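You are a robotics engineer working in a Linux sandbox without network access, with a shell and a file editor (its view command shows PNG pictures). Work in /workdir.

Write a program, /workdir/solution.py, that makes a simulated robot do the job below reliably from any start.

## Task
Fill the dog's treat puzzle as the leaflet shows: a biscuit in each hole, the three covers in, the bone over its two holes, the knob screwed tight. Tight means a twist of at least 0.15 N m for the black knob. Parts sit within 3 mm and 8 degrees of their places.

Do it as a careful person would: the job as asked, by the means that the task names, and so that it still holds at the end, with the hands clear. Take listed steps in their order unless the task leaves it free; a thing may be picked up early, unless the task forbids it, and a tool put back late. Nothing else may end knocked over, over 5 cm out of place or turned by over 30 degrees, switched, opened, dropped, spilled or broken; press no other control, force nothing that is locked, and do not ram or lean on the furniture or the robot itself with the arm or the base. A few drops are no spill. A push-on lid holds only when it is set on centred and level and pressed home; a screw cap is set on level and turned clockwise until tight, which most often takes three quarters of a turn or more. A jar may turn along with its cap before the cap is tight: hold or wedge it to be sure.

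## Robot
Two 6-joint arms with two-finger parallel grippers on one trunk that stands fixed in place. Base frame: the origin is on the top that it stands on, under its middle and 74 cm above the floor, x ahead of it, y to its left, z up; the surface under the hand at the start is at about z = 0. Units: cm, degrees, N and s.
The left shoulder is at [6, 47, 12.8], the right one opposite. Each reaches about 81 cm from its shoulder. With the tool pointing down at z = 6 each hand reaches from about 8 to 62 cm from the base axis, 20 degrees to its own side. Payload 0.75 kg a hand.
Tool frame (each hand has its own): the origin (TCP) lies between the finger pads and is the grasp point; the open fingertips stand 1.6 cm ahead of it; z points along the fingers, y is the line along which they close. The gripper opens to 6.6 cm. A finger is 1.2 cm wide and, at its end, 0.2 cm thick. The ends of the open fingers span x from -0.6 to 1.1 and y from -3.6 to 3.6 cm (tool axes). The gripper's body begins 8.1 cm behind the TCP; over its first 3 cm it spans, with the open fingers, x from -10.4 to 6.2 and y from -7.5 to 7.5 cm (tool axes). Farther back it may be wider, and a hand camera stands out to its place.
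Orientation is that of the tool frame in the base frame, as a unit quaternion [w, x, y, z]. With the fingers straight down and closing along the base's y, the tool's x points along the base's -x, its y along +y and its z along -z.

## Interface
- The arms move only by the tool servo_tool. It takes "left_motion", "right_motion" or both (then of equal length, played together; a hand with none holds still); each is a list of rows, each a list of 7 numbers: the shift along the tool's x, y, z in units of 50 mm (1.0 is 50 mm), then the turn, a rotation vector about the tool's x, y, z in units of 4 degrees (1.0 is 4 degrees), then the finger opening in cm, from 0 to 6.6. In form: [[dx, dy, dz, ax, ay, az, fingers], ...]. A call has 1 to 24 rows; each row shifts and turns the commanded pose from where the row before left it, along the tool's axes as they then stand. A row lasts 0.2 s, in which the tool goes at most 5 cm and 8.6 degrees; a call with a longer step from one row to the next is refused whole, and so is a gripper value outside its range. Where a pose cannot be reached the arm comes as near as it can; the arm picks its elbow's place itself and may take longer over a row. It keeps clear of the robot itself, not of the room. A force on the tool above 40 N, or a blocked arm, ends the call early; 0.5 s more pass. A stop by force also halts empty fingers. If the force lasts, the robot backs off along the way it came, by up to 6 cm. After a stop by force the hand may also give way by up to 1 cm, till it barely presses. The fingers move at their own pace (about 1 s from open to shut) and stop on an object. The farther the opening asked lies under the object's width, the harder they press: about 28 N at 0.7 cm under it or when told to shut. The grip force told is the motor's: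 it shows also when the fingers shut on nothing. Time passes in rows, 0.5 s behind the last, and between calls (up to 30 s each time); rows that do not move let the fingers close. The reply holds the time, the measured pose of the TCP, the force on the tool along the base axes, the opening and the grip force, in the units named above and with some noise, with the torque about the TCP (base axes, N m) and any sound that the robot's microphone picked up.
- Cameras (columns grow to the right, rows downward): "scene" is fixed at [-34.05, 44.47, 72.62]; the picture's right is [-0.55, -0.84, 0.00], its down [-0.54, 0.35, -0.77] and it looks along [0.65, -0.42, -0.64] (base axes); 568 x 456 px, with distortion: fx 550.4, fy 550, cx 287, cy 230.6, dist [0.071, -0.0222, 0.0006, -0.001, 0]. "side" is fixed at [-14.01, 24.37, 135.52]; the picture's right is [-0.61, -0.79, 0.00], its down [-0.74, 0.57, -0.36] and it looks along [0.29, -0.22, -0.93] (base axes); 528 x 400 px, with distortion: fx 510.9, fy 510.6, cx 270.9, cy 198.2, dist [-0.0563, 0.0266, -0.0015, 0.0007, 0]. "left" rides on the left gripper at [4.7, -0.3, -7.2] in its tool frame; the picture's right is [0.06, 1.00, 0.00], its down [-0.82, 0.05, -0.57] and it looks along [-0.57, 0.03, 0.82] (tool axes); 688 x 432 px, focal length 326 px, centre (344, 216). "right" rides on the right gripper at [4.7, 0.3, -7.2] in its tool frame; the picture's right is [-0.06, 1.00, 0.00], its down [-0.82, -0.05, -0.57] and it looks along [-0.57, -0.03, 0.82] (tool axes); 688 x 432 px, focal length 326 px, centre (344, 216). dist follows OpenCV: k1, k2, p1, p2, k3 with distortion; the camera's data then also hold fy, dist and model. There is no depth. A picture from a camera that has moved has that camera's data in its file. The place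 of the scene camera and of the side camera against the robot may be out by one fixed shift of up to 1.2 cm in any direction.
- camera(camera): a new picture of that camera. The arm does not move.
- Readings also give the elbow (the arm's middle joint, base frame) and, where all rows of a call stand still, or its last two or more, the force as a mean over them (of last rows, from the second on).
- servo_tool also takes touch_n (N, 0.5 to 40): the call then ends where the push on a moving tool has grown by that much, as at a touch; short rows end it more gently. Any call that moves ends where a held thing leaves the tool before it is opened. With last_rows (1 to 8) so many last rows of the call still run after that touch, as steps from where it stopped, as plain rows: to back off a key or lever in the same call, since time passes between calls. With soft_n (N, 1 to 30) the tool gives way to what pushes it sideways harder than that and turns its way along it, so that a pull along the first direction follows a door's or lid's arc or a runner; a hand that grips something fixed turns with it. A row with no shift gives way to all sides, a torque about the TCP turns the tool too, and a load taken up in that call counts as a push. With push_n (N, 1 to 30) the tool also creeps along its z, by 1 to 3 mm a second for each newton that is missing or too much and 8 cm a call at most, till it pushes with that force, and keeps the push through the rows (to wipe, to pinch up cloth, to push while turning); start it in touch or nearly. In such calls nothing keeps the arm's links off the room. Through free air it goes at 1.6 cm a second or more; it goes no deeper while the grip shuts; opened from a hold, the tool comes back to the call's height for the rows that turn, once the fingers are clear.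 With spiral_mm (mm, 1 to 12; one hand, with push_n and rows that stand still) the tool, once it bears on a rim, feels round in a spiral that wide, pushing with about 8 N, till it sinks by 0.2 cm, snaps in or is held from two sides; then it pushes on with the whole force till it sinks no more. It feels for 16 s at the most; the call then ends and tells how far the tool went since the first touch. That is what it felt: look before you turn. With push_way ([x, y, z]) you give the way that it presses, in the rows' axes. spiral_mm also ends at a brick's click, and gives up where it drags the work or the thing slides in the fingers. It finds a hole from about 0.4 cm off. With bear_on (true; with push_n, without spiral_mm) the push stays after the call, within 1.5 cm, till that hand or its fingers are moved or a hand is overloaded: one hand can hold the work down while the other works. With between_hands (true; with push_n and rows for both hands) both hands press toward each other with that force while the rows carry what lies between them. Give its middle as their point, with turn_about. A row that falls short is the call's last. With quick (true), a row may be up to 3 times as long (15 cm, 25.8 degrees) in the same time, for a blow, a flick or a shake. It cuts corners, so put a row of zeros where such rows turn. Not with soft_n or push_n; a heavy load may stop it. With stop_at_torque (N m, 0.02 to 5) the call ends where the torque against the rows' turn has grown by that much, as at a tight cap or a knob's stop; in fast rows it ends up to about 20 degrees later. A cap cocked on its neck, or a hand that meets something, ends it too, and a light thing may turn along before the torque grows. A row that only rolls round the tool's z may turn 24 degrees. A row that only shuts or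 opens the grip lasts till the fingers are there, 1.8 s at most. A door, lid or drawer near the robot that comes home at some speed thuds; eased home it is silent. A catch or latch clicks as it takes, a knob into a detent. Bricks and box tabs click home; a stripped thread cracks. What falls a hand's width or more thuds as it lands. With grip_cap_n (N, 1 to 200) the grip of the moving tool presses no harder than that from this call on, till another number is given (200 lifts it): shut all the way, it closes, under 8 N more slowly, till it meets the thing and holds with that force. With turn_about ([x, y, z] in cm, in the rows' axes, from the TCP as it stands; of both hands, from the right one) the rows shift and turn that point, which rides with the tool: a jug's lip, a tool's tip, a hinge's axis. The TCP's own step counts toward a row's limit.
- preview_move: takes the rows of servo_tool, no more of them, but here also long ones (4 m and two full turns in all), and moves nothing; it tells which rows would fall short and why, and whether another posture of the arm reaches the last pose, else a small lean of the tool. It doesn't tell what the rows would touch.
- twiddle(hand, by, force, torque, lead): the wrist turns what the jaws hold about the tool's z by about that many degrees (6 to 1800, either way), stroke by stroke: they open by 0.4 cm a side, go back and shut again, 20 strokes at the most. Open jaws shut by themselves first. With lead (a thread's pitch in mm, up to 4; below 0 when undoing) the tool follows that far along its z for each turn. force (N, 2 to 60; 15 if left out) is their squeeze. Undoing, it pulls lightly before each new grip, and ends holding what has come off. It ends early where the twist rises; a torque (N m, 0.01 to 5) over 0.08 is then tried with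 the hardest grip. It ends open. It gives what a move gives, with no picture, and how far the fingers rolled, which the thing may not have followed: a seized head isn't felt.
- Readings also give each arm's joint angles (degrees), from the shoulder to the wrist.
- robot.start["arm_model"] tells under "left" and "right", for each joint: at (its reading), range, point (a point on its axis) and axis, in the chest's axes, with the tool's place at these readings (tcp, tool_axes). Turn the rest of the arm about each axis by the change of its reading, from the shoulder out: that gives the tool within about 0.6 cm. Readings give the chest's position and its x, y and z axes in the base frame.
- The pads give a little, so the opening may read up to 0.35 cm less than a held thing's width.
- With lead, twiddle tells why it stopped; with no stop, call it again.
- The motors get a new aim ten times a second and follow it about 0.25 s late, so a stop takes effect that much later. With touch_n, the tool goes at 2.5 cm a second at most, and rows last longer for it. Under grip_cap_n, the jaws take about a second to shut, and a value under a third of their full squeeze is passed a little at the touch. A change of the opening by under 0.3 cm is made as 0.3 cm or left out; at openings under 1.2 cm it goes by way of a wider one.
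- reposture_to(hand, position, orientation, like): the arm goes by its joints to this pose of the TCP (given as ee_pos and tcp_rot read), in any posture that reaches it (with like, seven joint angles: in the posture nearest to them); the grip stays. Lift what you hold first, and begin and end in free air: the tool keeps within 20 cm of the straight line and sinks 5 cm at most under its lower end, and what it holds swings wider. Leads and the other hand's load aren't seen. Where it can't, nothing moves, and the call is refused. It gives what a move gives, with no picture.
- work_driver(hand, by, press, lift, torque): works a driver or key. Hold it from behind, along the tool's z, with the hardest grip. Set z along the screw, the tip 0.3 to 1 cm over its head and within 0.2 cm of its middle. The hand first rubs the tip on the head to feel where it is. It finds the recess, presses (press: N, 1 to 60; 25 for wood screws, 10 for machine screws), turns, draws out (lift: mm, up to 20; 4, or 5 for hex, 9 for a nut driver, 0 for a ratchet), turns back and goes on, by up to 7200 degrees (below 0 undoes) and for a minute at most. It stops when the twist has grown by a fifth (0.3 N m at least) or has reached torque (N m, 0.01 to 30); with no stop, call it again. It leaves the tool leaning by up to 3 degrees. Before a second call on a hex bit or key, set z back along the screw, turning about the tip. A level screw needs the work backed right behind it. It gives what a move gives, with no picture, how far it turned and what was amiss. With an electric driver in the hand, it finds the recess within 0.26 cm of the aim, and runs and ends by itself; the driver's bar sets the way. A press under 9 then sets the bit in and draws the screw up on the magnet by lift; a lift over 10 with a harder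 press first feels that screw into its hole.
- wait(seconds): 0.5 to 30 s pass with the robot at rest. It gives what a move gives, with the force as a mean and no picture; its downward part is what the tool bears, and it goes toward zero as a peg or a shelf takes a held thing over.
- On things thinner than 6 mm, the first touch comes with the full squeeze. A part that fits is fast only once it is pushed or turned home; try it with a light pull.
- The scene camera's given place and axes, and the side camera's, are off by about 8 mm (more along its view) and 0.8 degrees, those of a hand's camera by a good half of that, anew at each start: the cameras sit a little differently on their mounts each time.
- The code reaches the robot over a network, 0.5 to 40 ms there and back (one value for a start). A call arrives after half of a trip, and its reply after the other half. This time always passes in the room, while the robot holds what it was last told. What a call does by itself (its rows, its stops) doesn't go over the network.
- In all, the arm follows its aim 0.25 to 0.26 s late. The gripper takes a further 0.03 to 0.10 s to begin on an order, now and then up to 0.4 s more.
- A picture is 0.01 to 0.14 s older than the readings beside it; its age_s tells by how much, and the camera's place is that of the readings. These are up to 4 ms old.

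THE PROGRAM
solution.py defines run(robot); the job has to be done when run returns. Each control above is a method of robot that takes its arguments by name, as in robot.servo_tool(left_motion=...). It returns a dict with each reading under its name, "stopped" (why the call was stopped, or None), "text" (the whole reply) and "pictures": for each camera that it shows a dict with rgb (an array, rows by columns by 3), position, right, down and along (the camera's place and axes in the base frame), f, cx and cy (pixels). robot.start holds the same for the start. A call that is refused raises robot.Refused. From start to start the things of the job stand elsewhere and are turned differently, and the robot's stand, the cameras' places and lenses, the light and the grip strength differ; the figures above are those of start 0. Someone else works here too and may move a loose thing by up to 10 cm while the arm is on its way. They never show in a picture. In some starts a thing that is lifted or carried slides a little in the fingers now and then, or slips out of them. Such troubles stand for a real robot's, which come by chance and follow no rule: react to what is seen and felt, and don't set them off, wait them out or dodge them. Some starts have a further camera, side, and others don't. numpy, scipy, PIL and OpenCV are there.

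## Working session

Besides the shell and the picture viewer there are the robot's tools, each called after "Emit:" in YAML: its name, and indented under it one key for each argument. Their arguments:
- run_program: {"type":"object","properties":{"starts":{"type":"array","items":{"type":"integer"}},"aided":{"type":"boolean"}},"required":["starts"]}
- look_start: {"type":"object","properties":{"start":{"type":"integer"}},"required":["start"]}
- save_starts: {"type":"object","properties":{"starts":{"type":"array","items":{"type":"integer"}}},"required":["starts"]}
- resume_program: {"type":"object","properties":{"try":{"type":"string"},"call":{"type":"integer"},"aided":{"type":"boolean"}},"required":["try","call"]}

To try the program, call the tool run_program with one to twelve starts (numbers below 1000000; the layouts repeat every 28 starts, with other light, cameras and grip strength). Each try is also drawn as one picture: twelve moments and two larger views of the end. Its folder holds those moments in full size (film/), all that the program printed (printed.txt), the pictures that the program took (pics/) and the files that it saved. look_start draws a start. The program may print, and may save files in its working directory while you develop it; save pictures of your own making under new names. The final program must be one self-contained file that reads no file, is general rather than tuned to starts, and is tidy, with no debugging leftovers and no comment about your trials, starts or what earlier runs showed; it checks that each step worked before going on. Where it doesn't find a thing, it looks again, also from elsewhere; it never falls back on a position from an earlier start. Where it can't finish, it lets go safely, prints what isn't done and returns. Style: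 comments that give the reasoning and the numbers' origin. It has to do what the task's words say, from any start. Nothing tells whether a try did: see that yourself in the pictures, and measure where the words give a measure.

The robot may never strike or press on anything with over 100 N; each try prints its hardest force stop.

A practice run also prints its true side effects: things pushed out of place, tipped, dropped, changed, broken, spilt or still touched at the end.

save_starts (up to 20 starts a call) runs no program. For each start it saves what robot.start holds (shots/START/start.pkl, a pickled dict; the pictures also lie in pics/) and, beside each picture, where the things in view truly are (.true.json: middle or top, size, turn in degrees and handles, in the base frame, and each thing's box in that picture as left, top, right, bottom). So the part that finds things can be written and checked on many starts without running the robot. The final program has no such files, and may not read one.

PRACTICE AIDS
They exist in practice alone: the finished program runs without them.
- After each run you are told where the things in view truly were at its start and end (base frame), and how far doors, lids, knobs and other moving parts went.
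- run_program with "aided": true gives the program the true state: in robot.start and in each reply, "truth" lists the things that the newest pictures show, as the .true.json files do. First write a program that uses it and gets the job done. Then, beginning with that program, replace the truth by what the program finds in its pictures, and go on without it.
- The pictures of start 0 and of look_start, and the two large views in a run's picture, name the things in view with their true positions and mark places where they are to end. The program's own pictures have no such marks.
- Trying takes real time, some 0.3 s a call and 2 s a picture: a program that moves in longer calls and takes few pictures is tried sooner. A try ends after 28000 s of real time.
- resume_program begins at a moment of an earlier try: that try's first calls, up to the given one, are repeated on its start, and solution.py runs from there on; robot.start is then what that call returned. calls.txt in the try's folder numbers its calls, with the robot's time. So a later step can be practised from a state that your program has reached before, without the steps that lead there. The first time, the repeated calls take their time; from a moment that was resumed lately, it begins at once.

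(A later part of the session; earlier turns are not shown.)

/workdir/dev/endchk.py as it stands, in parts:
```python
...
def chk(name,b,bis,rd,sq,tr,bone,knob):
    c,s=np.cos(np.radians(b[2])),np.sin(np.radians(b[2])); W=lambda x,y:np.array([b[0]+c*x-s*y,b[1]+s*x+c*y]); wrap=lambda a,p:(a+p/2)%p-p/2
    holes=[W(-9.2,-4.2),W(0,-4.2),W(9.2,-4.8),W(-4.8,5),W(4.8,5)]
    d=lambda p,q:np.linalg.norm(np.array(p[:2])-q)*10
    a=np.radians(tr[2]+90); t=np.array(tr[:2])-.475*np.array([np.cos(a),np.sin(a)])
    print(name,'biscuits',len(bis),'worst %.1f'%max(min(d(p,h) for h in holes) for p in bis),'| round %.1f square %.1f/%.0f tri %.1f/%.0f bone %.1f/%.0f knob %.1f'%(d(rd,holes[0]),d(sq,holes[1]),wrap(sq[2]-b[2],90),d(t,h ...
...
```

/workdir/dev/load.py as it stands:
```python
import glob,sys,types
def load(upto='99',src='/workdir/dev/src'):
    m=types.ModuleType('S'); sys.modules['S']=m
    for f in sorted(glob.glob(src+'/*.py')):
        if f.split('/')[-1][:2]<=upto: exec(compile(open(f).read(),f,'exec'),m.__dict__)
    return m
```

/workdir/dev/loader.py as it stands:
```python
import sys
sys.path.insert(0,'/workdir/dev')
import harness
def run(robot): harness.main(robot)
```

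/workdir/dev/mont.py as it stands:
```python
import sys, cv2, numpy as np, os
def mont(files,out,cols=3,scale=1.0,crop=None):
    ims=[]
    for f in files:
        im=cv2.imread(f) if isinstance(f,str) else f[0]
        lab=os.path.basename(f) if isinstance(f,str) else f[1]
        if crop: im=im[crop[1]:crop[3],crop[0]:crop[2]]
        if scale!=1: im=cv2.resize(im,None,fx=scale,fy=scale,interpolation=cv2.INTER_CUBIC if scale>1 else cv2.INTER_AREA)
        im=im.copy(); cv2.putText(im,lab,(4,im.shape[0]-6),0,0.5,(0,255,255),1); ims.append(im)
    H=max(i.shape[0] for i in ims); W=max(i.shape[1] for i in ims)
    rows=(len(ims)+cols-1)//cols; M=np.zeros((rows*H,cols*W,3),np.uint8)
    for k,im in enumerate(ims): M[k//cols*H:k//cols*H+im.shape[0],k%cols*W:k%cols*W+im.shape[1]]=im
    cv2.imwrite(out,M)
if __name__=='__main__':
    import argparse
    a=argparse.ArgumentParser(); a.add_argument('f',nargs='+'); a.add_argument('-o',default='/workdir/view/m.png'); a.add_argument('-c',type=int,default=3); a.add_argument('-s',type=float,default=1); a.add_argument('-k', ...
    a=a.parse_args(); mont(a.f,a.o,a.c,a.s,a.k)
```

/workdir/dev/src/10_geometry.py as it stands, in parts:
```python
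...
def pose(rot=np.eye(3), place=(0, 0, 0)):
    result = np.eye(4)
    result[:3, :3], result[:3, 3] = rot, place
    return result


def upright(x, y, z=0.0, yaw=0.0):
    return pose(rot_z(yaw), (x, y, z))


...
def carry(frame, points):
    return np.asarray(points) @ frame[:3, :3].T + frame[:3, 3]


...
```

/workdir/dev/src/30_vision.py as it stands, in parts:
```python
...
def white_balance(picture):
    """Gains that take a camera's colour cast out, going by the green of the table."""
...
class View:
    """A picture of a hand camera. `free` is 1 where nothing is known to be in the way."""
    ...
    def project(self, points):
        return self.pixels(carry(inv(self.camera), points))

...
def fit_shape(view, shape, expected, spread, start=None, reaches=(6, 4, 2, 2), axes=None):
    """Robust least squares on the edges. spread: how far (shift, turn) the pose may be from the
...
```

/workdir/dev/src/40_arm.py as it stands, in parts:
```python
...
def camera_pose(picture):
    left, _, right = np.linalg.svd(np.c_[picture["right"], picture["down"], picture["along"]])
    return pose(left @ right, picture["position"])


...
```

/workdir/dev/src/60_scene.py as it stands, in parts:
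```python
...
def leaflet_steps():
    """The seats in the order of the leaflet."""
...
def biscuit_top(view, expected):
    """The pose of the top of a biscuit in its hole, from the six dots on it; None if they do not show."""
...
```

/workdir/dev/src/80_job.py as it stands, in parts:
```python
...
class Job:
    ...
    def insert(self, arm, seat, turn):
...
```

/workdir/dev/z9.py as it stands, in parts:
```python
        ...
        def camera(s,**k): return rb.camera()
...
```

Emit:
run_program:
  starts: [636,637,638,639,640,641,642,643,644,645,646,647]
  aided: false

```text
start 636: the program ran to its end; ended at 631 s after 429 calls; force stops 0; side effects: none; picture: runs/053_start636/film.png
truly, at the start (base frame, cm): treat puzzle board middle [32.2, 3.7, 3.2], turned -93.0 degrees; round dog biscuit middle [12.2, 3.6, 0.8], turned -42.0 degrees; round dog biscuit middle [38.4, 25.9, 0.8], turned -39.0 degrees; round dog biscuit middle [47.8, 23.2, 0.8], turned -75.0 degrees; round dog biscuit middle [13.0, 25.2, 0.8], turned 57.0 degrees; round dog biscuit middle [32.0, 25.1, 0.8], turned -114.0 degrees; round cover middle [45.0, -19.5, 1.7], turned -54.0 degrees; square cover middle [30.9, -34.7, 1.7], turned 76.0 degrees; triangle cover middle [21.7, -26.7, 1.7], turned -26.0 degrees; wooden bone middle [34.0, 44.8, 0.8], turned -44.0 degrees; black knob middle [15.5, -6.9, 1.1], turned 54.0 degrees; leaflet middle [64.2, 10.4, 13.3], turned -88.0 degrees
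truly, at the end (base frame, cm): treat puzzle board middle [32.2, 3.7, 3.2], turned -93.0 degrees; round dog biscuit middle [26.9, -5.2, 1.8], turned 9.0 degrees; round dog biscuit middle [28.0, 4.0, 1.8], turned -74.0 degrees; round dog biscuit middle [36.9, -1.4, 1.8], turned -132.0 degrees; round dog biscuit middle [37.5, 8.2, 1.8], turned 70.0 degrees; round dog biscuit middle [28.6, 13.3, 1.8], turned -130.0 degrees; round cover middle [28.5, 13.1, 4.4], turned -28.0 degrees; square cover middle [28.0, 3.9, 4.4], turned 86.0 degrees; triangle cover middle [26.7, -4.7, 4.4], turned 27.0 degrees; wooden bone middle [37.2, 3.5, 4.3], turned -93.0 degrees; black knob middle [37.2, 3.4, 6.1], turned 63.0 degrees; leaflet middle [64.2, 10.4, 13.3], turned -88.0 degrees
Done: all parts sit in their places and the knob is tight.

start 637: the program ran to its end; ended at 737 s after 483 calls; force stops 0; side effects: none; picture: runs/053_start637/film.png
truly, at the start (base frame, cm): treat puzzle board middle [22.3, -5.2, 3.2], turned 169.0 degrees; round dog biscuit middle [35.1, 11.2, 0.8], turned 110.0 degrees; round dog biscuit middle [41.9, 8.1, 0.8], turned -100.0 degrees; round dog biscuit middle [22.4, 13.3, 0.8], turned -109.0 degrees; round dog biscuit middle [41.3, 35.3, 0.8], turned -58.0 degrees; round dog biscuit middle [18.3, 32.6, 0.8], turned 140.0 degrees; round cover middle [28.9, -31.3, 1.7], turned 122.0 degrees; square cover middle [42.4, -36.4, 1.7], turned -146.0 degrees; triangle cover middle [25.3, -47.8, 1.7], turned 71.0 degrees; wooden bone middle [33.2, 23.9, 0.8], turned 39.0 degrees; black knob middle [12.6, -21.3, 1.1], turned 149.0 degrees; leaflet middle [59.1, -10.1, 13.3], turned -91.0 degrees
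truly, at the end (base frame, cm): treat puzzle board middle [22.3, -5.3, 3.2], turned 169.0 degrees; round dog biscuit middle [26.1, -11.2, 1.8], turned 97.0 degrees; round dog biscuit middle [32.2, -2.9, 1.8], turned -94.0 degrees; round dog biscuit middle [23.0, -1.2, 1.8], turned -120.0 degrees; round dog biscuit middle [16.7, -9.3, 1.8], turned -114.0 degrees; round cover middle [32.1, -2.9, 4.4], turned 152.0 degrees; square cover middle [23.1, -1.2, 4.4], turned -102.0 degrees; triangle cover middle [14.1, 0.8, 4.4], turned 169.0 degrees; wooden bone middle [21.3, -10.2, 4.3], turned -11.0 degrees; black knob middle [21.3, -10.2, 6.1], turned 126.0 degrees; leaflet middle [59.1, -10.1, 13.3], turned -91.0 degrees
Done: all parts sit in their places and the knob is tight.

start 638: the program ran to its end; ended at 675 s after 422 calls; force stops 0; side effects: none; picture: runs/053_start638/film.png
truly, at the start (base frame, cm): treat puzzle board middle [29.0, 0.2, 3.2], turned 179.0 degrees; round dog biscuit middle [9.2, 33.4, 0.8], turned -105.0 degrees; round dog biscuit middle [47.4, 22.8, 0.8], turned -96.0 degrees; round dog biscuit middle [34.2, 19.8, 0.8], turned 74.0 degrees; round dog biscuit middle [21.7, 22.1, 0.8], turned 147.0 degrees; round dog biscuit middle [27.7, 25.5, 0.8], turned 91.0 degrees; round cover middle [39.2, -18.5, 1.7], turned 157.0 degrees; square cover middle [21.7, -19.0, 1.7], turned -53.0 degrees; triangle cover middle [20.2, -35.1, 1.7], turned 19.0 degrees; wooden bone middle [33.9, 40.8, 0.8], turned -48.0 degrees; black knob middle [12.7, -21.1, 1.1], turned -83.0 degrees; leaflet middle [62.4, 10.9, 13.3], turned -91.0 degrees
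truly, at the end (base frame, cm): treat puzzle board middle [29.0, 0.2, 3.2], turned 179.0 degrees; round dog biscuit middle [24.1, -4.7, 1.8], turned -18.0 degrees; round dog biscuit middle [33.7, -4.9, 1.8], turned -162.0 degrees; round dog biscuit middle [38.3, 4.3, 1.8], turned 63.0 degrees; round dog biscuit middle [19.9, 5.2, 1.8], turned 121.0 degrees; round dog biscuit middle [29.1, 4.5, 1.8], turned 67.0 degrees; round cover middle [38.3, 4.2, 4.4], turned 175.0 degrees; square cover middle [29.0, 4.4, 4.4], turned -91.0 degrees; triangle cover middle [19.5, 5.4, 4.4], turned 58.0 degrees; wooden bone middle [28.9, -4.8, 4.3], turned -1.0 degrees; black knob middle [28.9, -4.8, 6.1], turned -116.0 degrees; leaflet middle [62.4, 10.9, 13.3], turned -91.0 degrees
Done: all parts sit in their places and the knob is tight.

start 639: the program ran to its end; ended at 597 s after 401 calls; force stops 0; side effects: none; picture: runs/053_start639/film.png
truly, at the start (base frame, cm): treat puzzle board middle [28.6, 2.9, 3.2], turned -96.0 degrees; round dog biscuit middle [23.7, 22.4, 0.8], turned -157.0 degrees; round dog biscuit middle [29.8, 32.1, 0.8], turned -96.0 degrees; round dog biscuit middle [27.9, 43.0, 0.8], turned 6.0 degrees; round dog biscuit middle [36.5, 21.6, 0.8], turned 11.0 degrees; round dog biscuit middle [18.0, 27.0, 0.8], turned 23.0 degrees; round cover middle [44.4, -13.1, 1.7], turned 5.0 degrees; square cover middle [24.4, -23.7, 1.7], turned -36.0 degrees; triangle cover middle [34.1, -32.3, 1.7], turned 172.0 degrees; wooden bone middle [43.3, 37.6, 0.8], turned -10.0 degrees; black knob middle [9.5, 3.0, 1.1], turned -20.0 degrees; leaflet middle [62.6, 5.9, 13.3], turned -82.0 degrees
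truly, at the end (base frame, cm): treat puzzle board middle [28.6, 2.9, 3.2], turned -96.0 degrees; round dog biscuit middle [24.4, 3.4, 1.8], turned -171.0 degrees; round dog biscuit middle [34.1, 7.1, 1.8], turned -121.0 degrees; round dog biscuit middle [22.9, -5.8, 1.8], turned -54.0 degrees; round dog biscuit middle [25.4, 12.6, 1.8], turned -3.0 degrees; round dog biscuit middle [33.0, -2.3, 1.8], turned 23.0 degrees; round cover middle [25.4, 12.5, 4.4], turned 38.0 degrees; square cover middle [24.5, 3.3, 4.4], turned -6.0 degrees; triangle cover middle [23.4, -5.8, 4.4], turned -96.0 degrees; wooden bone middle [33.6, 2.4, 4.3], turned -96.0 degrees; black knob middle [33.6, 2.4, 6.1], turned -118.0 degrees
Done: all parts sit in their places and the knob is tight.

start 640: the program ran to its end; ended at 616 s after 407 calls; force stops 0; side effects: none; picture: runs/053_start640/film.png
truly, at the start (base frame, cm): treat puzzle board middle [23.1, -3.1, 3.2], turned 88.0 degrees; round dog biscuit middle [35.8, 16.8, 0.8], turned 110.0 degrees; round dog biscuit middle [4.6, 26.9, 0.8], turned 177.0 degrees; round dog biscuit middle [-1.1, 9.5, 0.8], turned -162.0 degrees; round dog biscuit middle [26.7, 26.2, 0.8], turned -49.0 degrees; round dog biscuit middle [40.9, 22.0, 0.8], turned 160.0 degrees; round cover middle [22.1, -27.8, 1.7], turned 132.0 degrees; square cover middle [28.5, -36.3, 1.7], turned 6.0 degrees; triangle cover middle [34.3, -25.0, 1.7], turned 180.0 degrees; wooden bone middle [25.7, 36.8, 0.8], turned -12.0 degrees; black knob middle [21.7, -44.0, 1.1], turned -20.0 degrees; leaflet middle [57.0, -6.7, 13.3], turned -94.0 degrees
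truly, at the end (base frame, cm): treat puzzle board middle [23.0, -3.2, 3.2], turned 89.0 degrees; round dog biscuit middle [27.0, -12.4, 1.8], turned 89.0 degrees; round dog biscuit middle [17.8, -7.8, 1.8], turned 177.0 degrees; round dog biscuit middle [18.1, 1.8, 1.8], turned 34.0 degrees; round dog biscuit middle [27.9, 6.1, 1.8], turned -72.0 degrees; round cover middle [27.0, -12.5, 4.4], turned 138.0 degrees; square cover middle [27.2, -3.3, 4.4], turned 89.0 degrees; triangle cover middle [28.3, 5.4, 4.4], turned -151.0 degrees; wooden bone middle [18.0, -3.1, 4.3], turned -91.0 degrees; black knob middle [18.0, -3.1, 6.1], turned 28.0 degrees; leaflet middle [57.0, -6.7, 13.3], turned -94.0 degrees
Done: all parts sit in their places and the knob is tight.

start 641: the program ran to its end; ended at 756 s after 475 calls; force stops 0; side effects: none; picture: runs/053_start641/film.png
truly, at the start (base frame, cm): treat puzzle board middle [23.4, -10.4, 3.2], turned -87.0 degrees; round dog biscuit middle [43.1, -2.8, 0.8], turned 137.0 degrees; round dog biscuit middle [7.2, 4.1, 0.8], turned 90.0 degrees; round dog biscuit middle [6.8, -13.6, 0.8], turned 125.0 degrees; round dog biscuit middle [13.6, 18.1, 0.8], turned 87.0 degrees; round dog biscuit middle [20.8, 12.7, 0.8], turned -30.0 degrees; round cover middle [32.0, -33.6, 1.7], turned 145.0 degrees; square cover middle [39.0, -53.0, 1.7], turned 0.0 degrees; triangle cover middle [12.8, -34.6, 1.7], turned 32.0 degrees; wooden bone middle [34.1, 24.4, 0.8], turned 21.0 degrees; black knob middle [30.4, -43.6, 1.1], turned 172.0 degrees; leaflet middle [57.3, -4.0, 13.3], turned -88.0 degrees
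truly, at the end (base frame, cm): treat puzzle board middle [23.2, -10.7, 3.2], turned -88.0 degrees; round dog biscuit middle [18.7, -20.1, 1.8], turned -161.0 degrees; round dog biscuit middle [28.3, -15.2, 1.8], turned 125.0 degrees; round dog biscuit middle [19.0, -10.9, 1.8], turned 83.0 degrees; round dog biscuit middle [18.7, -1.7, 1.8], turned 90.0 degrees; round dog biscuit middle [27.9, -5.7, 1.8], turned -32.0 degrees; round cover middle [18.6, -1.7, 4.4], turned -173.0 degrees; square cover middle [19.0, -11.0, 4.4], turned 92.0 degrees; triangle cover middle [18.4, -19.7, 4.4], turned 33.0 degrees; wooden bone middle [28.2, -10.5, 4.3], turned -88.0 degrees; black knob middle [28.2, -10.6, 6.1], turned -158.0 degrees; leaflet middle [57.3, -4.0, 13.3], turned -88.0 degrees
biscuit under the triangle cover: the fingers did not get round the biscuit
second biscuit under the bone: there is no room to grip the biscuit this way
second biscuit under the bone: no arm can bring the biscuit to its place
Done: all parts sit in their places and the knob is tight.

start 642: the program ran to its end; ended at 938 s after 578 calls; force stops 0; side effects: none; picture: runs/053_start642/film.png
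truly, at the start (base frame, cm): treat puzzle board middle [35.5, 6.6, 3.2], turned 98.0 degrees; round dog biscuit middle [18.9, 2.6, 0.8], turned -42.0 degrees; round dog biscuit middle [12.6, 34.2, 0.8], turned 111.0 degrees; round dog biscuit middle [18.4, 28.8, 0.8], turned -175.0 degrees; round dog biscuit middle [12.7, -1.7, 0.8], turned 155.0 degrees; round dog biscuit middle [34.9, 25.2, 0.8], turned 174.0 degrees; round cover middle [44.1, -19.6, 1.7], turned 38.0 degrees; square cover middle [33.9, -15.6, 1.7], turned -100.0 degrees; triangle cover middle [15.8, -27.5, 1.7], turned -56.0 degrees; wooden bone middle [34.0, 43.4, 0.8], turned -15.0 degrees; black knob middle [51.8, -20.3, 1.1], turned -28.0 degrees; leaflet middle [61.2, 10.9, 13.3], turned -89.0 degrees
truly, at the end (base frame, cm): treat puzzle board middle [35.4, 6.6, 3.2], turned 98.0 degrees; round dog biscuit middle [39.6, 7.3, 1.8], turned -22.0 degrees; round dog biscuit middle [29.8, 10.8, 1.8], turned 131.0 degrees; round dog biscuit middle [31.1, 1.2, 1.8], turned 174.0 degrees; round dog biscuit middle [40.8, -2.0, 1.8], turned 94.0 degrees; round dog biscuit middle [38.9, 16.4, 1.8], turned 171.0 degrees; round cover middle [40.7, -1.9, 4.4], turned 46.0 degrees; square cover middle [39.6, 7.1, 4.4], turned -82.0 degrees; triangle cover middle [39.3, 15.9, 4.4], turned -142.0 degrees; wooden bone middle [30.5, 6.0, 4.3], turned -83.0 degrees; black knob middle [30.5, 6.0, 6.1], turned -7.0 degrees; leaflet middle [61.2, 10.9, 13.3], turned -89.0 degrees
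Done: all parts sit in their places and the knob is tight.

start 643: the program ran to its end; ended at 643 s after 435 calls; force stops 0; side effects: none; picture: runs/053_start643/film.png
truly, at the start (base frame, cm): treat puzzle board middle [26.9, 3.2, 3.2], turned -29.0 degrees; round dog biscuit middle [35.2, 35.9, 0.8], turned 112.0 degrees; round dog biscuit middle [26.3, 25.5, 0.8], turned 154.0 degrees; round dog biscuit middle [41.6, 27.7, 0.8], turned -170.0 degrees; round dog biscuit middle [15.3, 29.3, 0.8], turned 161.0 degrees; round dog biscuit middle [8.0, 29.8, 0.8], turned 11.0 degrees; round cover middle [17.9, -20.8, 1.7], turned -3.0 degrees; square cover middle [27.3, -18.1, 1.7], turned 121.0 degrees; triangle cover middle [36.7, -32.6, 1.7], turned 137.0 degrees; wooden bone middle [45.2, 43.2, 0.8], turned -119.0 degrees; black knob middle [27.4, -39.8, 1.1], turned 121.0 degrees; leaflet middle [59.7, 5.2, 13.3], turned -80.0 degrees
truly, at the end (base frame, cm): treat puzzle board middle [26.9, 3.3, 3.2], turned -29.0 degrees; round dog biscuit middle [33.5, 5.3, 1.8], turned 65.0 degrees; round dog biscuit middle [25.1, 10.0, 1.8], turned 144.0 degrees; round dog biscuit middle [32.7, -5.3, 1.8], turned 159.0 degrees; round dog biscuit middle [25.0, -0.5, 1.8], turned 167.0 degrees; round dog biscuit middle [16.8, 4.1, 1.8], turned 22.0 degrees; round cover middle [16.8, 4.0, 4.4], turned 8.0 degrees; square cover middle [24.9, -0.5, 4.4], turned 152.0 degrees; triangle cover middle [33.0, -5.7, 4.4], turned -148.0 degrees; wooden bone middle [29.3, 7.6, 4.3], turned 152.0 degrees; black knob middle [29.3, 7.7, 6.1], turned 151.0 degrees
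Done: all parts sit in their places and the knob is tight.

start 644: the program ran to its end; ended at 680 s after 474 calls; force stops 0; side effects: none; picture: runs/053_start644/film.png
truly, at the start (base frame, cm): treat puzzle board middle [32.6, 2.9, 3.2], turned -102.0 degrees; round dog biscuit middle [52.0, 29.5, 0.8], turned -111.0 degrees; round dog biscuit middle [13.4, 14.2, 0.8], turned -65.0 degrees; round dog biscuit middle [18.0, 32.0, 0.8], turned 168.0 degrees; round dog biscuit middle [44.4, 29.8, 0.8], turned 33.0 degrees; round dog biscuit middle [10.6, 27.5, 0.8], turned -10.0 degrees; round cover middle [43.7, -20.1, 1.7], turned 164.0 degrees; square cover middle [17.7, -19.0, 1.7], turned -106.0 degrees; triangle cover middle [27.4, -31.3, 1.7], turned 42.0 degrees; wooden bone middle [31.6, 25.9, 0.8], turned 176.0 degrees; black knob middle [12.5, 2.5, 1.1], turned 104.0 degrees; leaflet middle [61.4, -9.7, 13.3], turned -81.0 degrees
truly, at the end (base frame, cm): treat puzzle board middle [32.6, 2.9, 3.2], turned -102.0 degrees; round dog biscuit middle [38.5, 6.4, 1.8], turned -145.0 degrees; round dog biscuit middle [25.9, -5.1, 1.8], turned -61.0 degrees; round dog biscuit middle [28.5, 3.7, 1.8], turned 152.0 degrees; round dog biscuit middle [36.4, -2.8, 1.8], turned 9.0 degrees; round dog biscuit middle [30.3, 12.7, 1.8], turned 20.0 degrees; round cover middle [30.3, 12.7, 4.4], turned -168.0 degrees; square cover middle [28.4, 3.8, 4.4], turned -102.0 degrees; triangle cover middle [25.8, -4.6, 4.4], turned 18.0 degrees; wooden bone middle [37.5, 1.8, 4.3], turned 78.0 degrees; black knob middle [37.4, 1.9, 6.1], turned 50.0 degrees; leaflet middle [61.4, -9.7, 13.3], turned -81.0 degrees
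Done: all parts sit in their places and the knob is tight.

start 645: the program ran to its end; ended at 634 s after 431 calls; force stops 0; side effects: none; picture: runs/053_start645/film.png
truly, at the start (base frame, cm): treat puzzle board middle [20.2, 2.6, 3.2], turned -96.0 degrees; round dog biscuit middle [29.6, 30.2, 0.8], turned 17.0 degrees; round dog biscuit middle [28.6, 39.8, 0.8], turned 0.0 degrees; round dog biscuit middle [18.4, 42.2, 0.8], turned 154.0 degrees; round dog biscuit middle [16.8, 28.6, 0.8], turned 98.0 degrees; round dog biscuit middle [32.6, 45.5, 0.8], turned -79.0 degrees; round cover middle [42.8, -15.6, 1.7], turned -157.0 degrees; square cover middle [27.6, -22.0, 1.7], turned 19.0 degrees; triangle cover middle [21.6, -34.0, 1.7], turned -177.0 degrees; wooden bone middle [57.6, 33.1, 0.8], turned 169.0 degrees; black knob middle [37.0, 9.3, 1.1], turned 130.0 degrees; leaflet middle [61.3, -0.3, 13.3], turned -96.0 degrees
truly, at the end (base frame, cm): treat puzzle board middle [20.1, 2.7, 3.2], turned -95.0 degrees; round dog biscuit middle [15.9, 3.1, 1.8], turned -28.0 degrees; round dog biscuit middle [16.8, 12.4, 1.8], turned -57.0 degrees; round dog biscuit middle [24.8, -2.5, 1.8], turned 133.0 degrees; round dog biscuit middle [25.7, 7.0, 1.8], turned 90.0 degrees; round dog biscuit middle [14.5, -5.9, 1.8], turned -154.0 degrees; round cover middle [16.8, 12.2, 4.4], turned -85.0 degrees; square cover middle [15.9, 3.1, 4.4], turned 84.0 degrees; triangle cover middle [14.9, -5.9, 4.4], turned -95.0 degrees; wooden bone middle [25.1, 2.2, 4.3], turned 85.0 degrees; black knob middle [25.1, 2.3, 6.1], turned 90.0 degrees
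round cover: the round cover is not where it was
Done: all parts sit in their places and the knob is tight.

start 646: the program ran to its end; ended at 615 s after 408 calls; force stops 0; side effects: none; picture: runs/053_start646/film.png
truly, at the start (base frame, cm): treat puzzle board middle [30.1, -4.7, 3.2], turned -92.0 degrees; round dog biscuit middle [28.8, 23.9, 0.8], turned -12.0 degrees; round dog biscuit middle [48.7, 8.1, 0.8], turned 5.0 degrees; round dog biscuit middle [38.1, 30.3, 0.8], turned -153.0 degrees; round dog biscuit middle [40.9, 24.5, 0.8], turned 82.0 degrees; round dog biscuit middle [30.2, 30.9, 0.8], turned 111.0 degrees; round cover middle [44.6, -28.8, 1.7], turned 179.0 degrees; square cover middle [29.4, -39.4, 1.7], turned 56.0 degrees; triangle cover middle [6.2, -18.1, 1.7], turned -61.0 degrees; wooden bone middle [16.0, 24.9, 0.8], turned -47.0 degrees; black knob middle [22.6, -27.0, 1.1], turned -138.0 degrees; leaflet middle [64.0, -5.6, 13.3], turned -86.0 degrees
truly, at the end (base frame, cm): treat puzzle board middle [30.1, -4.7, 3.2], turned -92.0 degrees; round dog biscuit middle [35.0, -9.4, 1.8], turned -36.0 degrees; round dog biscuit middle [25.9, -4.5, 1.8], turned 165.0 degrees; round dog biscuit middle [35.3, 0.0, 1.8], turned 50.0 degrees; round dog biscuit middle [25.1, -13.8, 1.8], turned 74.0 degrees; round cover middle [26.3, 4.7, 4.4], turned -142.0 degrees; square cover middle [26.0, -4.5, 4.4], turned 88.0 degrees; triangle cover middle [25.6, -13.7, 4.4], turned -91.0 degrees; wooden bone middle [35.1, -4.8, 4.3], turned -93.0 degrees; black knob middle [35.1, -4.8, 6.1], turned -152.0 degrees
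Done: all parts sit in their places and the knob is tight.

start 647: the program ran to its end; ended at 883 s after 561 calls; force stops 0; side effects: none; picture: runs/053_start647/film.png
truly, at the start (base frame, cm): treat puzzle board middle [34.6, -4.2, 3.2], turned -74.0 degrees; round dog biscuit middle [12.5, 33.5, 0.8], turned -122.0 degrees; round dog biscuit middle [36.0, 15.6, 0.8], turned 160.0 degrees; round dog biscuit middle [11.8, 15.4, 0.8], turned 9.0 degrees; round dog biscuit middle [25.4, 18.8, 0.8], turned -56.0 degrees; round dog biscuit middle [24.6, 32.7, 0.8], turned -16.0 degrees; round cover middle [28.9, -30.6, 1.7], turned -170.0 degrees; square cover middle [34.0, -44.8, 1.7], turned 164.0 degrees; triangle cover middle [15.3, -16.3, 1.7], turned 56.0 degrees; wooden bone middle [37.5, 22.8, 0.8], turned 179.0 degrees; black knob middle [42.1, -31.2, 1.1], turned -71.0 degrees; leaflet middle [63.6, -14.1, 13.3], turned -92.0 degrees
truly, at the end (base frame, cm): treat puzzle board middle [34.6, -4.3, 3.2], turned -74.0 degrees; round dog biscuit middle [40.7, -7.7, 1.8], turned 47.0 degrees; round dog biscuit middle [32.4, -14.5, 1.8], turned -103.0 degrees; round dog biscuit middle [30.5, -5.3, 1.8], turned 23.0 degrees; round dog biscuit middle [38.2, 1.6, 1.8], turned -43.0 degrees; round dog biscuit middle [28.0, 3.4, 1.8], turned -32.0 degrees; round cover middle [28.1, 3.5, 4.4], turned -145.0 degrees; square cover middle [30.5, -5.4, 4.4], turned -165.0 degrees; triangle cover middle [32.1, -14.1, 4.4], turned 46.0 degrees; wooden bone middle [39.5, -3.0, 4.3], turned 105.0 degrees; black knob middle [39.4, -2.9, 6.1], turned -64.0 degrees; leaflet middle [63.6, -14.1, 13.3], turned -92.0 degrees
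Done: all parts sit in their places and the knob is tight.
```

```bash
cd /workdir/dev
python - <<'EOF'
from endchk import chk
chk(636,(32.2,3.7,-93),[(26.9,-5.2),(28,4),(36.9,-1.4),(37.5,8.2),(28.6,13.3)],(28.5,13.1),(28,3.9,86),(26.7,-4.7,27),(37.2,3.5,-93),(37.2,3.4))
chk(637,(22.3,-5.3,169),[(26.1,-11.2),(32.2,-2.9),(23,-1.2),(16.7,-9.3)],(32.1,-2.9),(23.1,-1.2,-102),(14.1,.8,169),(21.3,-10.2,-11),(21.3,-10.2))
chk(638,(29,.2,179),[(24.1,-4.7),(33.7,-4.9),(38.3,4.3),(19.9,5.2),(29.1,4.5)],(38.3,4.2),(29,4.4,-91),(19.5,5.4,58),(28.9,-4.8,-1),(28.9,-4.8))
chk(639,(28.6,2.9,-96),[(24.4,3.4),(34.1,7.1),(22.9,-5.8),(25.4,12.6),(33,-2.3)],(25.4,12.5),(24.5,3.3,-6),(23.4,-5.8,-96),(33.6,2.4,-96),(33.6,2.4))
chk(640,(23,-3.2,89),[(27,-12.4),(17.8,-7.8),(18.1,1.8),(27.9,6.1)],(27,-12.5),(27.2,-3.3,89),(28.3,5.4,-151),(18,-3.1,-91),(18,-3.1))
chk(641,(23.2,-10.7,-88),[(18.7,-20.1),(28.3,-15.2),(19,-10.9),(18.7,-1.7),(27.9,-5.7)],(18.6,-1.7),(19,-11,92),(18.4,-19.7,33),(28.2,-10.5,-88),(28.2,-10.6))
chk(642,(35.4,6.6,98),[(39.6,7.3),(29.8,10.8),(31.1,1.2),(40.8,-2),(38.9,16.4)],(40.7,-1.9),(39.6,7.1,-82),(39.3,15.9,-142),(30.5,6,-83),(30.5,6))
chk(643,(26.9,3.3,-29),[(33.5,5.3),(25.1,10),(32.7,-5.3),(25,-.5),(16.8,4.1)],(16.8,4),(24.9,-.5,152),(33,-5.7,-148),(29.3,7.6,152),(29.3,7.7))
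chk(644,(32.6,2.9,-102),[(38.5,6.4),(25.9,-5.1),(28.5,3.7),(36.4,-2.8),(30.3,12.7)],(30.3,12.7),(28.4,3.8,-102),(25.8,-4.6,18),(37.5,1.8,78),(37.4,1.9))
chk(645,(20.1,2.7,-95),[(15.9,3.1),(16.8,12.4),(24.8,-2.5),(25.7,7),(14.5,-5.9)],(16.8,12.2),(15.9,3.1,84),(14.9,-5.9,-95),(25.1,2.2,85),(25.1,2.3))
chk(646,(30.1,-4.7,-92),[(35,-9.4),(25.9,-4.5),(35.3,0),(25.1,-13.8)],(26.3,4.7),(26,-4.5,88),(25.6,-13.7,-91),(35.1,-4.8,-93),(35.1,-4.8))
chk(647,(34.6,-4.3,-74),[(40.7,-7.7),(32.4,-14.5),(30.5,-5.3),(38.2,1.6),(28,3.4)],(28.1,3.5),(30.5,-5.4,-165),(32.1,-14.1,46),(39.5,-3,105),(39.4,-2.9))
EOF
export OMP_NUM_THREADS=1; (timeout 500 python c14.py ../runs/053_start637 > /tmp/a.txt &); timeout 500 python c14.py ../runs/053_start640 ../runs/053_start646; cat /tmp/a.txt
python - <<'EOF'
import glob,json
for s in (642,647):
    fs=[f for f in sorted(glob.glob('/workdir/runs/053_start%d/pics/*t.json'%s)) if int(f.split('/')[-1][:3])>50]
    print(s,len(fs),' '.join('%s%.0f,%.0f,%.0f'%(f.split('/')[-1][4],*json.load(open(f))['position']) for f in fs))
EOF
```

```text
636 biscuits 5 worst 2.2 | round 0.1 square 0.2/-1 tri 1.1/0 bone 0.6/0 knob 0.4
637 biscuits 4 worst 1.0 | round 0.5 square 0.2/-1 tri 1.0/0 bone 0.5/0 knob 0.5
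638 biscuits 5 worst 1.0 | round 0.5 square 0.7/0 tri 0.2/-1 bone 0.1/0 knob 0.1
639 biscuits 5 worst 1.2 | round 0.2 square 0.9/0 tri 0.6/0 bone 0.4/0 knob 0.4
640 biscuits 4 worst 1.9 | round 0.5 square 0.3/0 tri 1.5/0 bone 0.1/0 knob 0.1
641 biscuits 5 worst 1.4 | round 0.9 square 1.5/0 tri 0.7/1 bone 0.3/0 knob 0.7
642 biscuits 5 worst 1.4 | round 1.4 square 0.9/0 tri 1.7/0 bone 1.1/-1 knob 1.1
643 biscuits 5 worst 1.9 | round 0.9 square 1.3/1 tri 1.4/1 bone 0.8/1 knob 0.4
644 biscuits 5 worst 1.6 | round 1.3 square 1.0/0 tri 0.7/0 bone 0.6/0 knob 1.0
645 biscuits 5 worst 2.1 | round 0.9 square 0.4/-1 tri 2.1/0 bone 0.7/0 knob 0.4
646 biscuits 4 worst 2.8 | round 1.0 square 1.1/0 tri 1.5/1 bone 0.7/-1 knob 0.7
647 biscuits 5 worst 1.7 | round 1.4 square 0.9/-1 tri 0.9/0 bone 1.2/-1 knob 0.2
640 1.3(n4) 1.1(n5) 2.2(n4) 1.1(n3) 1.4(n1)
646 0.3(n1) - - - -
637 0.3(n2) 1.0(n1) 0.7(n1) 0.8(n2) 0.2(n1)
642 113 r23,5,20 r15,-9,17 r15,-8,11 r38,-6,17 r38,-6,13 r38,-6,16 l17,7,17 l17,7,12 l37,11,18 l37,11,14 l37,11,17 l31,28,18 l31,28,11 l35,19,18 l35,19,14 l36,19,17 l14,32,18 l15,32,12 l29,5,18 l29,5,14 l29,5,18 l43,23,31 l45,31,32 r40,-16,28 l41,24,33 l41,17,32 r24,-10,34 r40,-18,29 l20,26,34 l43,25,31 l47,31,32 r37,-17,28 r22,-18,35 l41,23,28 l19,50,34 r31,-16,34 r33,-20,32 l26,28,34 l40,29,33 r9,-18,34 r25,-18,34 l43,31,31 r41,-20,28 l46,26,28 l43,35,32 l48,33,32 r42,-23,28 l44,22,28 r34,-37,34 l-0,19,31 l47,31,31 r10,-26,35 l6,66,34 r44,-22,28 r2,-22,30 l47,35,31 r20,-46,34 l49,32,28 l15,63,34 r0,-21,32 l0,64,34 r53,-42,34 l49,34,28 r-0,-22,29 l-3,18,32 l48,38,29 l21,56,34 l10,38,17 l10,38,12 l27,14,17 l27,14,14 l27,14,18 r39,-24,17 r39,-24,13 r37,-6,18 r37,-6,14 r37,-6,18 r27,-24,16 r28,-23,11 r37,-0,16 r37,0,13 r37,0,13 r36,-1,17 r15,-33,18 r15,-33,14 r7,-1,19 r7,-1,16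 l5,1,18 l5,1,14 l34,19,19 l35,19,15 l35,18,19 l29,44,18 l30,44,12 l30,10,17 l29,11,17 l30,11,18 r46,-23,17 r47,-23,12 r29,1,18 r29,1,16 r29,1,15 r22,6,21 l32,2,19 l32,2,16 l32,2,16 l32,2,16 l32,2,16 l32,2,16 l32,1,16 l32,2,16 l32,2,15 l31,13,28
647 106 l21,35,18 l21,35,12 l26,7,18 l26,7,14 l26,7,17 l11,22,18 l11,21,11 l28,-1,17 l28,-0,13 l28,-0,16 l33,19,19 l33,19,12 l6,-1,18 l6,-1,14 r5,-1,17 r5,-0,11 r29,-17,18 r29,-17,14 r30,-17,17 l23,22,17 l23,23,12 l35,5,17 l35,6,13 l35,5,18 r46,-24,31 r48,-33,31 r14,-44,33 r38,-16,27 r21,-17,33 r41,-17,28 l36,16,31 r27,-25,33 r-1,-22,34 l23,18,34 r33,-23,33 r42,-18,31 l24,16,34 r23,-29,34 r43,-13,27 r41,-28,31 l29,18,34 r48,-29,30 r8,-31,34 r44,-25,27 r48,-35,31 l3,39,35 r49,-26,30 r39,-54,34 r47,-24,27 l3,21,29 l14,47,35 l43,19,27 r1,-19,29 r49,-31,30 r49,-30,28 r50,-35,31 r0,-19,28 r52,-34,30 r16,-40,34 l1,21,29 r28,-50,34 r-1,-18,28 l19,44,35 l22,26,15 l20,28,9 l36,-1,14 l36,-1,11 l36,-0,15 r25,-33,18 r25,-33,13 r26,0,18 r26,0,15 r26,0,18 r30,-46,18 r30,-46,13 r27,-8,18 r27,-8,14 r27,-7,18 r13,-20,18 r13,-20,13 r29,-17,19 r29,-17,15 r30,-17,18 l29,23,16 l30,22,11 l38,3,16 l38,4,15 l38,4,16 r38,-32,17 r38,-32,12 r36,-5,17 r36,-6,16 r36,-6,15 r36,1,20 r43,0,20 r43,0,16 r43,0,16 r43,0,16 r43,0,15 r43,0,15 r43,0,15 r43,0,15 r43,0,15 r31,-9,28 r36,-10,28 r28,-5,27
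```

```bash
cd /workdir/dev; python - <<'EOF'
import glob,json
fs=[f for f in sorted(glob.glob('/workdir/runs/053_start646/pics/*t.json')) if 100<int(f.split('/')[-1][:3])<215]
print(' '.join('%s:%.0f,%.0f,%.0f'%(f.split('/')[-1][:5],*json.load(open(f))['position']) for f in fs))
EOF
```

```text
101_l:24,-0,14 111_l:24,-0,16 115_l:22,35,17 117_l:24,34,10 125_l:23,-7,16 131_l:23,-7,13 142_l:22,-7,15 145_l:37,26,17 147_l:37,27,12 155_l:33,4,18 160_l:33,4,14 169_l:33,4,17 172_l:40,12,17 175_l:42,10,11 188_l:31,-4,17 193_l:32,-4,13 203_l:31,-3,16 207_r:41,-31,17 209_r:41,-31,14
```

```bash
cd /workdir/dev; p=../runs/053_start646/pics; python mont.py $p/169_left.png $p/203_left.png -c 2 -s 3.0 -k 250 50 440 200
cat > /tmp/m.py <<'EOF'
import sys; sys.path.insert(0,'/workdir/dev')
import json,numpy as np,cv2
from load import load
S=load(); d='/workdir/runs/053_start646/pics/'
def pic(k):
    p=json.load(open(d+k+'.json')); p['rgb']=cv2.imread(d+k+'.png')[...,::-1]; return p
bal=S.white_balance(pic('000_left'))
for k in ('169_left','203_left'):
    p=pic(k); v=S.View(p,S.camera_pose(p),bal); v.free[:]=cv2.erode((v.maps['black']<.9).astype(np.uint8)|(np.arange(432)[:,None]<150),np.ones((5,5)))
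    fits=[S.fit_shape(v,S.BOARD,S.upright(30.1+dx,-4.7+dy,3.5+dz,-92+a),[3,3,2,5,5,5],reaches=(20,14,12,9,6,4,2,2)) for dx in (-2,-1,0,1,2) for dy in (-2,-1,0,1,2) for dz in (-1.5,0,1.5) for a in (0,)]
    fit=max(fits,key=lambda f:f.count*f.score); print(k,fit.score,fit.count)
    for seat in S.leaflet_steps()[:5]:
        flat=fit.pose@seat.local; px=v.project(flat[None,:3,3])[0]
        top=S.biscuit_top(v,flat) if 20<px[0]<668 and 20<px[1]<412 else None
        if top is not None:
            e,t=S.carry(S.inv(flat),np.array([v.camera[:3,3],top[:3,3]])); q=e+(t-e)*(1.5-e[2])/(t-e)[2]; print('  ',seat.name,'%.1f mm'%(10*np.linalg.norm(q[:2])))
EOF
OMP_NUM_THREADS=1 python /tmp/m.py
```

```text
169_left 1.0 172
   biscuit under the square cover 0.4 mm
   first biscuit under the bone 0.3 mm
203_left 0.9777777777777777 132
   biscuit under the triangle cover 0.5 mm
   second biscuit under the bone 2.5 mm
```

View /workdir/view/m.png

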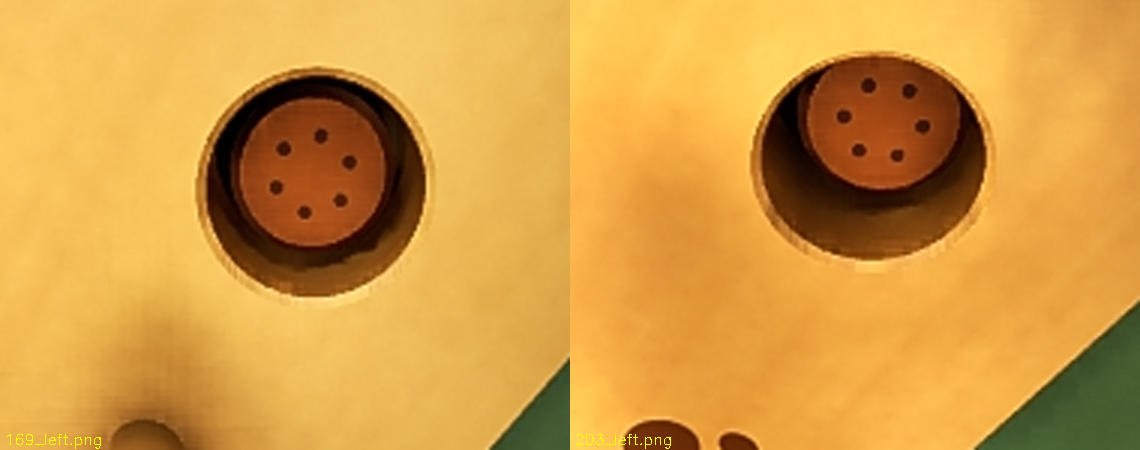

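```bash
cd /workdir/dev; cp loader.py ../solution.py
```

```text
(no output)
```

Emit:
run_program:
  starts: [641,669,697,725]
  aided: true

```text
start 641: the program ran to its end; ended at 750 s after 445 calls; force stops 0; side effects: none; picture: runs/054_start641/film.png
truly, at the start (base frame, cm): treat puzzle board middle [23.4, -10.4, 3.2], turned -87.0 degrees; round dog biscuit middle [43.1, -2.8, 0.8], turned 137.0 degrees; round dog biscuit middle [7.2, 4.1, 0.8], turned 90.0 degrees; round dog biscuit middle [6.8, -13.6, 0.8], turned 125.0 degrees; round dog biscuit middle [13.6, 18.1, 0.8], turned 87.0 degrees; round dog biscuit middle [20.8, 12.7, 0.8], turned -30.0 degrees; round cover middle [32.0, -33.6, 1.7], turned 145.0 degrees; square cover middle [39.0, -53.0, 1.7], turned 0.0 degrees; triangle cover middle [12.8, -34.6, 1.7], turned 32.0 degrees; wooden bone middle [34.1, 24.4, 0.8], turned 21.0 degrees; black knob middle [30.4, -43.6, 1.1], turned 172.0 degrees; leaflet middle [57.3, -4.0, 13.3], turned -88.0 degrees
truly, at the end (base frame, cm): treat puzzle board middle [23.3, -10.5, 3.2], turned -87.0 degrees; round dog biscuit middle [19.0, -20.0, 1.8], turned 29.0 degrees; round dog biscuit middle [28.5, -15.1, 1.8], turned -69.0 degrees; round dog biscuit middle [19.1, -10.7, 1.8], turned 84.0 degrees; round dog biscuit middle [18.7, -1.5, 1.8], turned 91.0 degrees; round dog biscuit middle [28.1, -5.5, 1.8], turned -30.0 degrees; round cover middle [18.7, -1.5, 4.4], turned -172.0 degrees; square cover middle [19.2, -10.7, 4.4], turned 93.0 degrees; triangle cover middle [18.8, -19.5, 4.4], turned 33.0 degrees; wooden bone middle [28.4, -10.4, 4.3], turned -88.0 degrees; black knob middle [28.3, -10.3, 6.1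], turned -157.0 degrees; leaflet middle [57.3, -4.0, 13.3], turned -88.0 degrees

start 669: the program ran to its end; ended at 723 s after 429 calls; force stops 0; side effects: none; picture: runs/054_start669/film.png
truly, at the start (base frame, cm): treat puzzle board middle [23.4, -10.4, 3.2], turned -87.0 degrees; round dog biscuit middle [43.1, -2.8, 0.8], turned 137.0 degrees; round dog biscuit middle [7.2, 4.1, 0.8], turned 90.0 degrees; round dog biscuit middle [6.8, -13.6, 0.8], turned 125.0 degrees; round dog biscuit middle [13.6, 18.1, 0.8], turned 87.0 degrees; round dog biscuit middle [20.8, 12.7, 0.8], turned -30.0 degrees; round cover middle [32.0, -33.6, 1.7], turned 145.0 degrees; square cover middle [38.9, -53.1, 1.7], turned 0.0 degrees; triangle cover middle [12.8, -34.6, 1.7], turned 32.0 degrees; wooden bone middle [34.1, 24.4, 0.8], turned 21.0 degrees; black knob middle [30.4, -43.6, 1.1], turned 172.0 degrees
truly, at the end (base frame, cm): treat puzzle board middle [23.3, -10.6, 3.2], turned -87.0 degrees; round dog biscuit middle [18.9, -20.1, 1.8], turned 38.0 degrees; round dog biscuit middle [28.4, -15.2, 1.8], turned -71.0 degrees; round dog biscuit middle [19.1, -10.8, 1.8], turned 85.0 degrees; round dog biscuit middle [28.1, -5.6, 1.8], turned 102.0 degrees; round dog biscuit middle [18.7, -1.7, 1.8], turned -41.0 degrees; round cover middle [18.7, -1.6, 4.4], turned -173.0 degrees; square cover middle [19.2, -10.8, 4.4], turned 92.0 degrees; triangle cover middle [18.7, -19.6, 4.4], turned 32.0 degrees; wooden bone middle [28.3, -10.4, 4.3], turned -88.0 degrees; black knob middle [28.3, -10.4, 6.1], turned -157.0 degrees; leaflet middle [57.3, -4.0, 13.3], turned -88.0 degrees

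start 697: the program ran to its end; ended at 675 s after 451 calls; force stops 0; side effects: none; picture: runs/054_start697/film.png
truly, at the start (base frame, cm): treat puzzle board middle [23.4, -10.4, 3.2], turned -87.0 degrees; round dog biscuit middle [43.1, -2.8, 0.8], turned 137.0 degrees; round dog biscuit middle [7.2, 4.1, 0.8], turned 90.0 degrees; round dog biscuit middle [6.8, -13.6, 0.8], turned 125.0 degrees; round dog biscuit middle [13.6, 18.1, 0.8], turned 87.0 degrees; round dog biscuit middle [20.8, 12.7, 0.8], turned -30.0 degrees; round cover middle [32.0, -33.6, 1.7], turned 145.0 degrees; square cover middle [39.0, -53.0, 1.7], turned 0.0 degrees; triangle cover middle [12.8, -34.6, 1.7], turned 32.0 degrees; wooden bone middle [34.1, 24.4, 0.8], turned 21.0 degrees; black knob middle [30.4, -43.6, 1.1], turned 172.0 degrees
truly, at the end (base frame, cm): treat puzzle board middle [23.2, -10.8, 3.2], turned -88.0 degrees; round dog biscuit middle [18.8, -20.4, 1.8], turned 37.0 degrees; round dog biscuit middle [28.4, -15.4, 1.8], turned 166.0 degrees; round dog biscuit middle [19.1, -11.0, 1.8], turned 83.0 degrees; round dog biscuit middle [18.7, -1.8, 1.8], turned 90.0 degrees; round dog biscuit middle [28.1, -5.8, 1.8], turned -33.0 degrees; round cover middle [18.8, -1.7, 4.4], turned 153.0 degrees; square cover middle [19.1, -10.9, 4.4], turned 2.0 degrees; triangle cover middle [18.5, -19.7, 4.4], turned 32.0 degrees; wooden bone middle [28.3, -10.7, 4.3], turned -88.0 degrees; black knob middle [28.2, -10.7, 6.1], turned -157.0 degrees; leaflet middle [57.3, -4.0, 13.3], turned -88.0 degrees

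start 725: the program ran to its end; ended at 770 s after 443 calls; force stops 0; side effects: none; picture: runs/054_start725/film.png
truly, at the start (base frame, cm): treat puzzle board middle [23.4, -10.4, 3.2], turned -87.0 degrees; round dog biscuit middle [43.1, -2.8, 0.8], turned 137.0 degrees; round dog biscuit middle [7.2, 4.1, 0.8], turned 90.0 degrees; round dog biscuit middle [6.8, -13.6, 0.8], turned 125.0 degrees; round dog biscuit middle [13.6, 18.1, 0.8], turned 87.0 degrees; round dog biscuit middle [20.8, 12.7, 0.8], turned -30.0 degrees; round cover middle [32.0, -33.6, 1.7], turned 145.0 degrees; square cover middle [39.0, -53.0, 1.7], turned 0.0 degrees; triangle cover middle [12.8, -34.6, 1.7], turned 32.0 degrees; wooden bone middle [34.1, 24.4, 0.8], turned 21.0 degrees; black knob middle [30.4, -43.6, 1.1], turned 172.0 degrees
truly, at the end (base frame, cm): treat puzzle board middle [23.4, -10.5, 3.2], turned -87.0 degrees; round dog biscuit middle [19.1, -19.9, 1.8], turned 39.0 degrees; round dog biscuit middle [28.5, -15.0, 1.8], turned -71.0 degrees; round dog biscuit middle [19.1, -10.9, 1.8], turned 85.0 degrees; round dog biscuit middle [28.1, -5.5, 1.8], turned 102.0 degrees; round dog biscuit middle [18.6, -1.4, 1.8], turned -39.0 degrees; round cover middle [18.7, -1.5, 4.4], turned -172.0 degrees; square cover middle [19.2, -10.7, 4.4], turned 93.0 degrees; triangle cover middle [18.8, -19.5, 4.4], turned 33.0 degrees; wooden bone middle [28.4, -10.2, 4.3], turned -87.0 degrees; black knob middle [28.3, -10.3, 6.1], turned -156.0 degrees; leaflet middle [57.3, -4.0, 13.3], turned -88.0 degrees
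```

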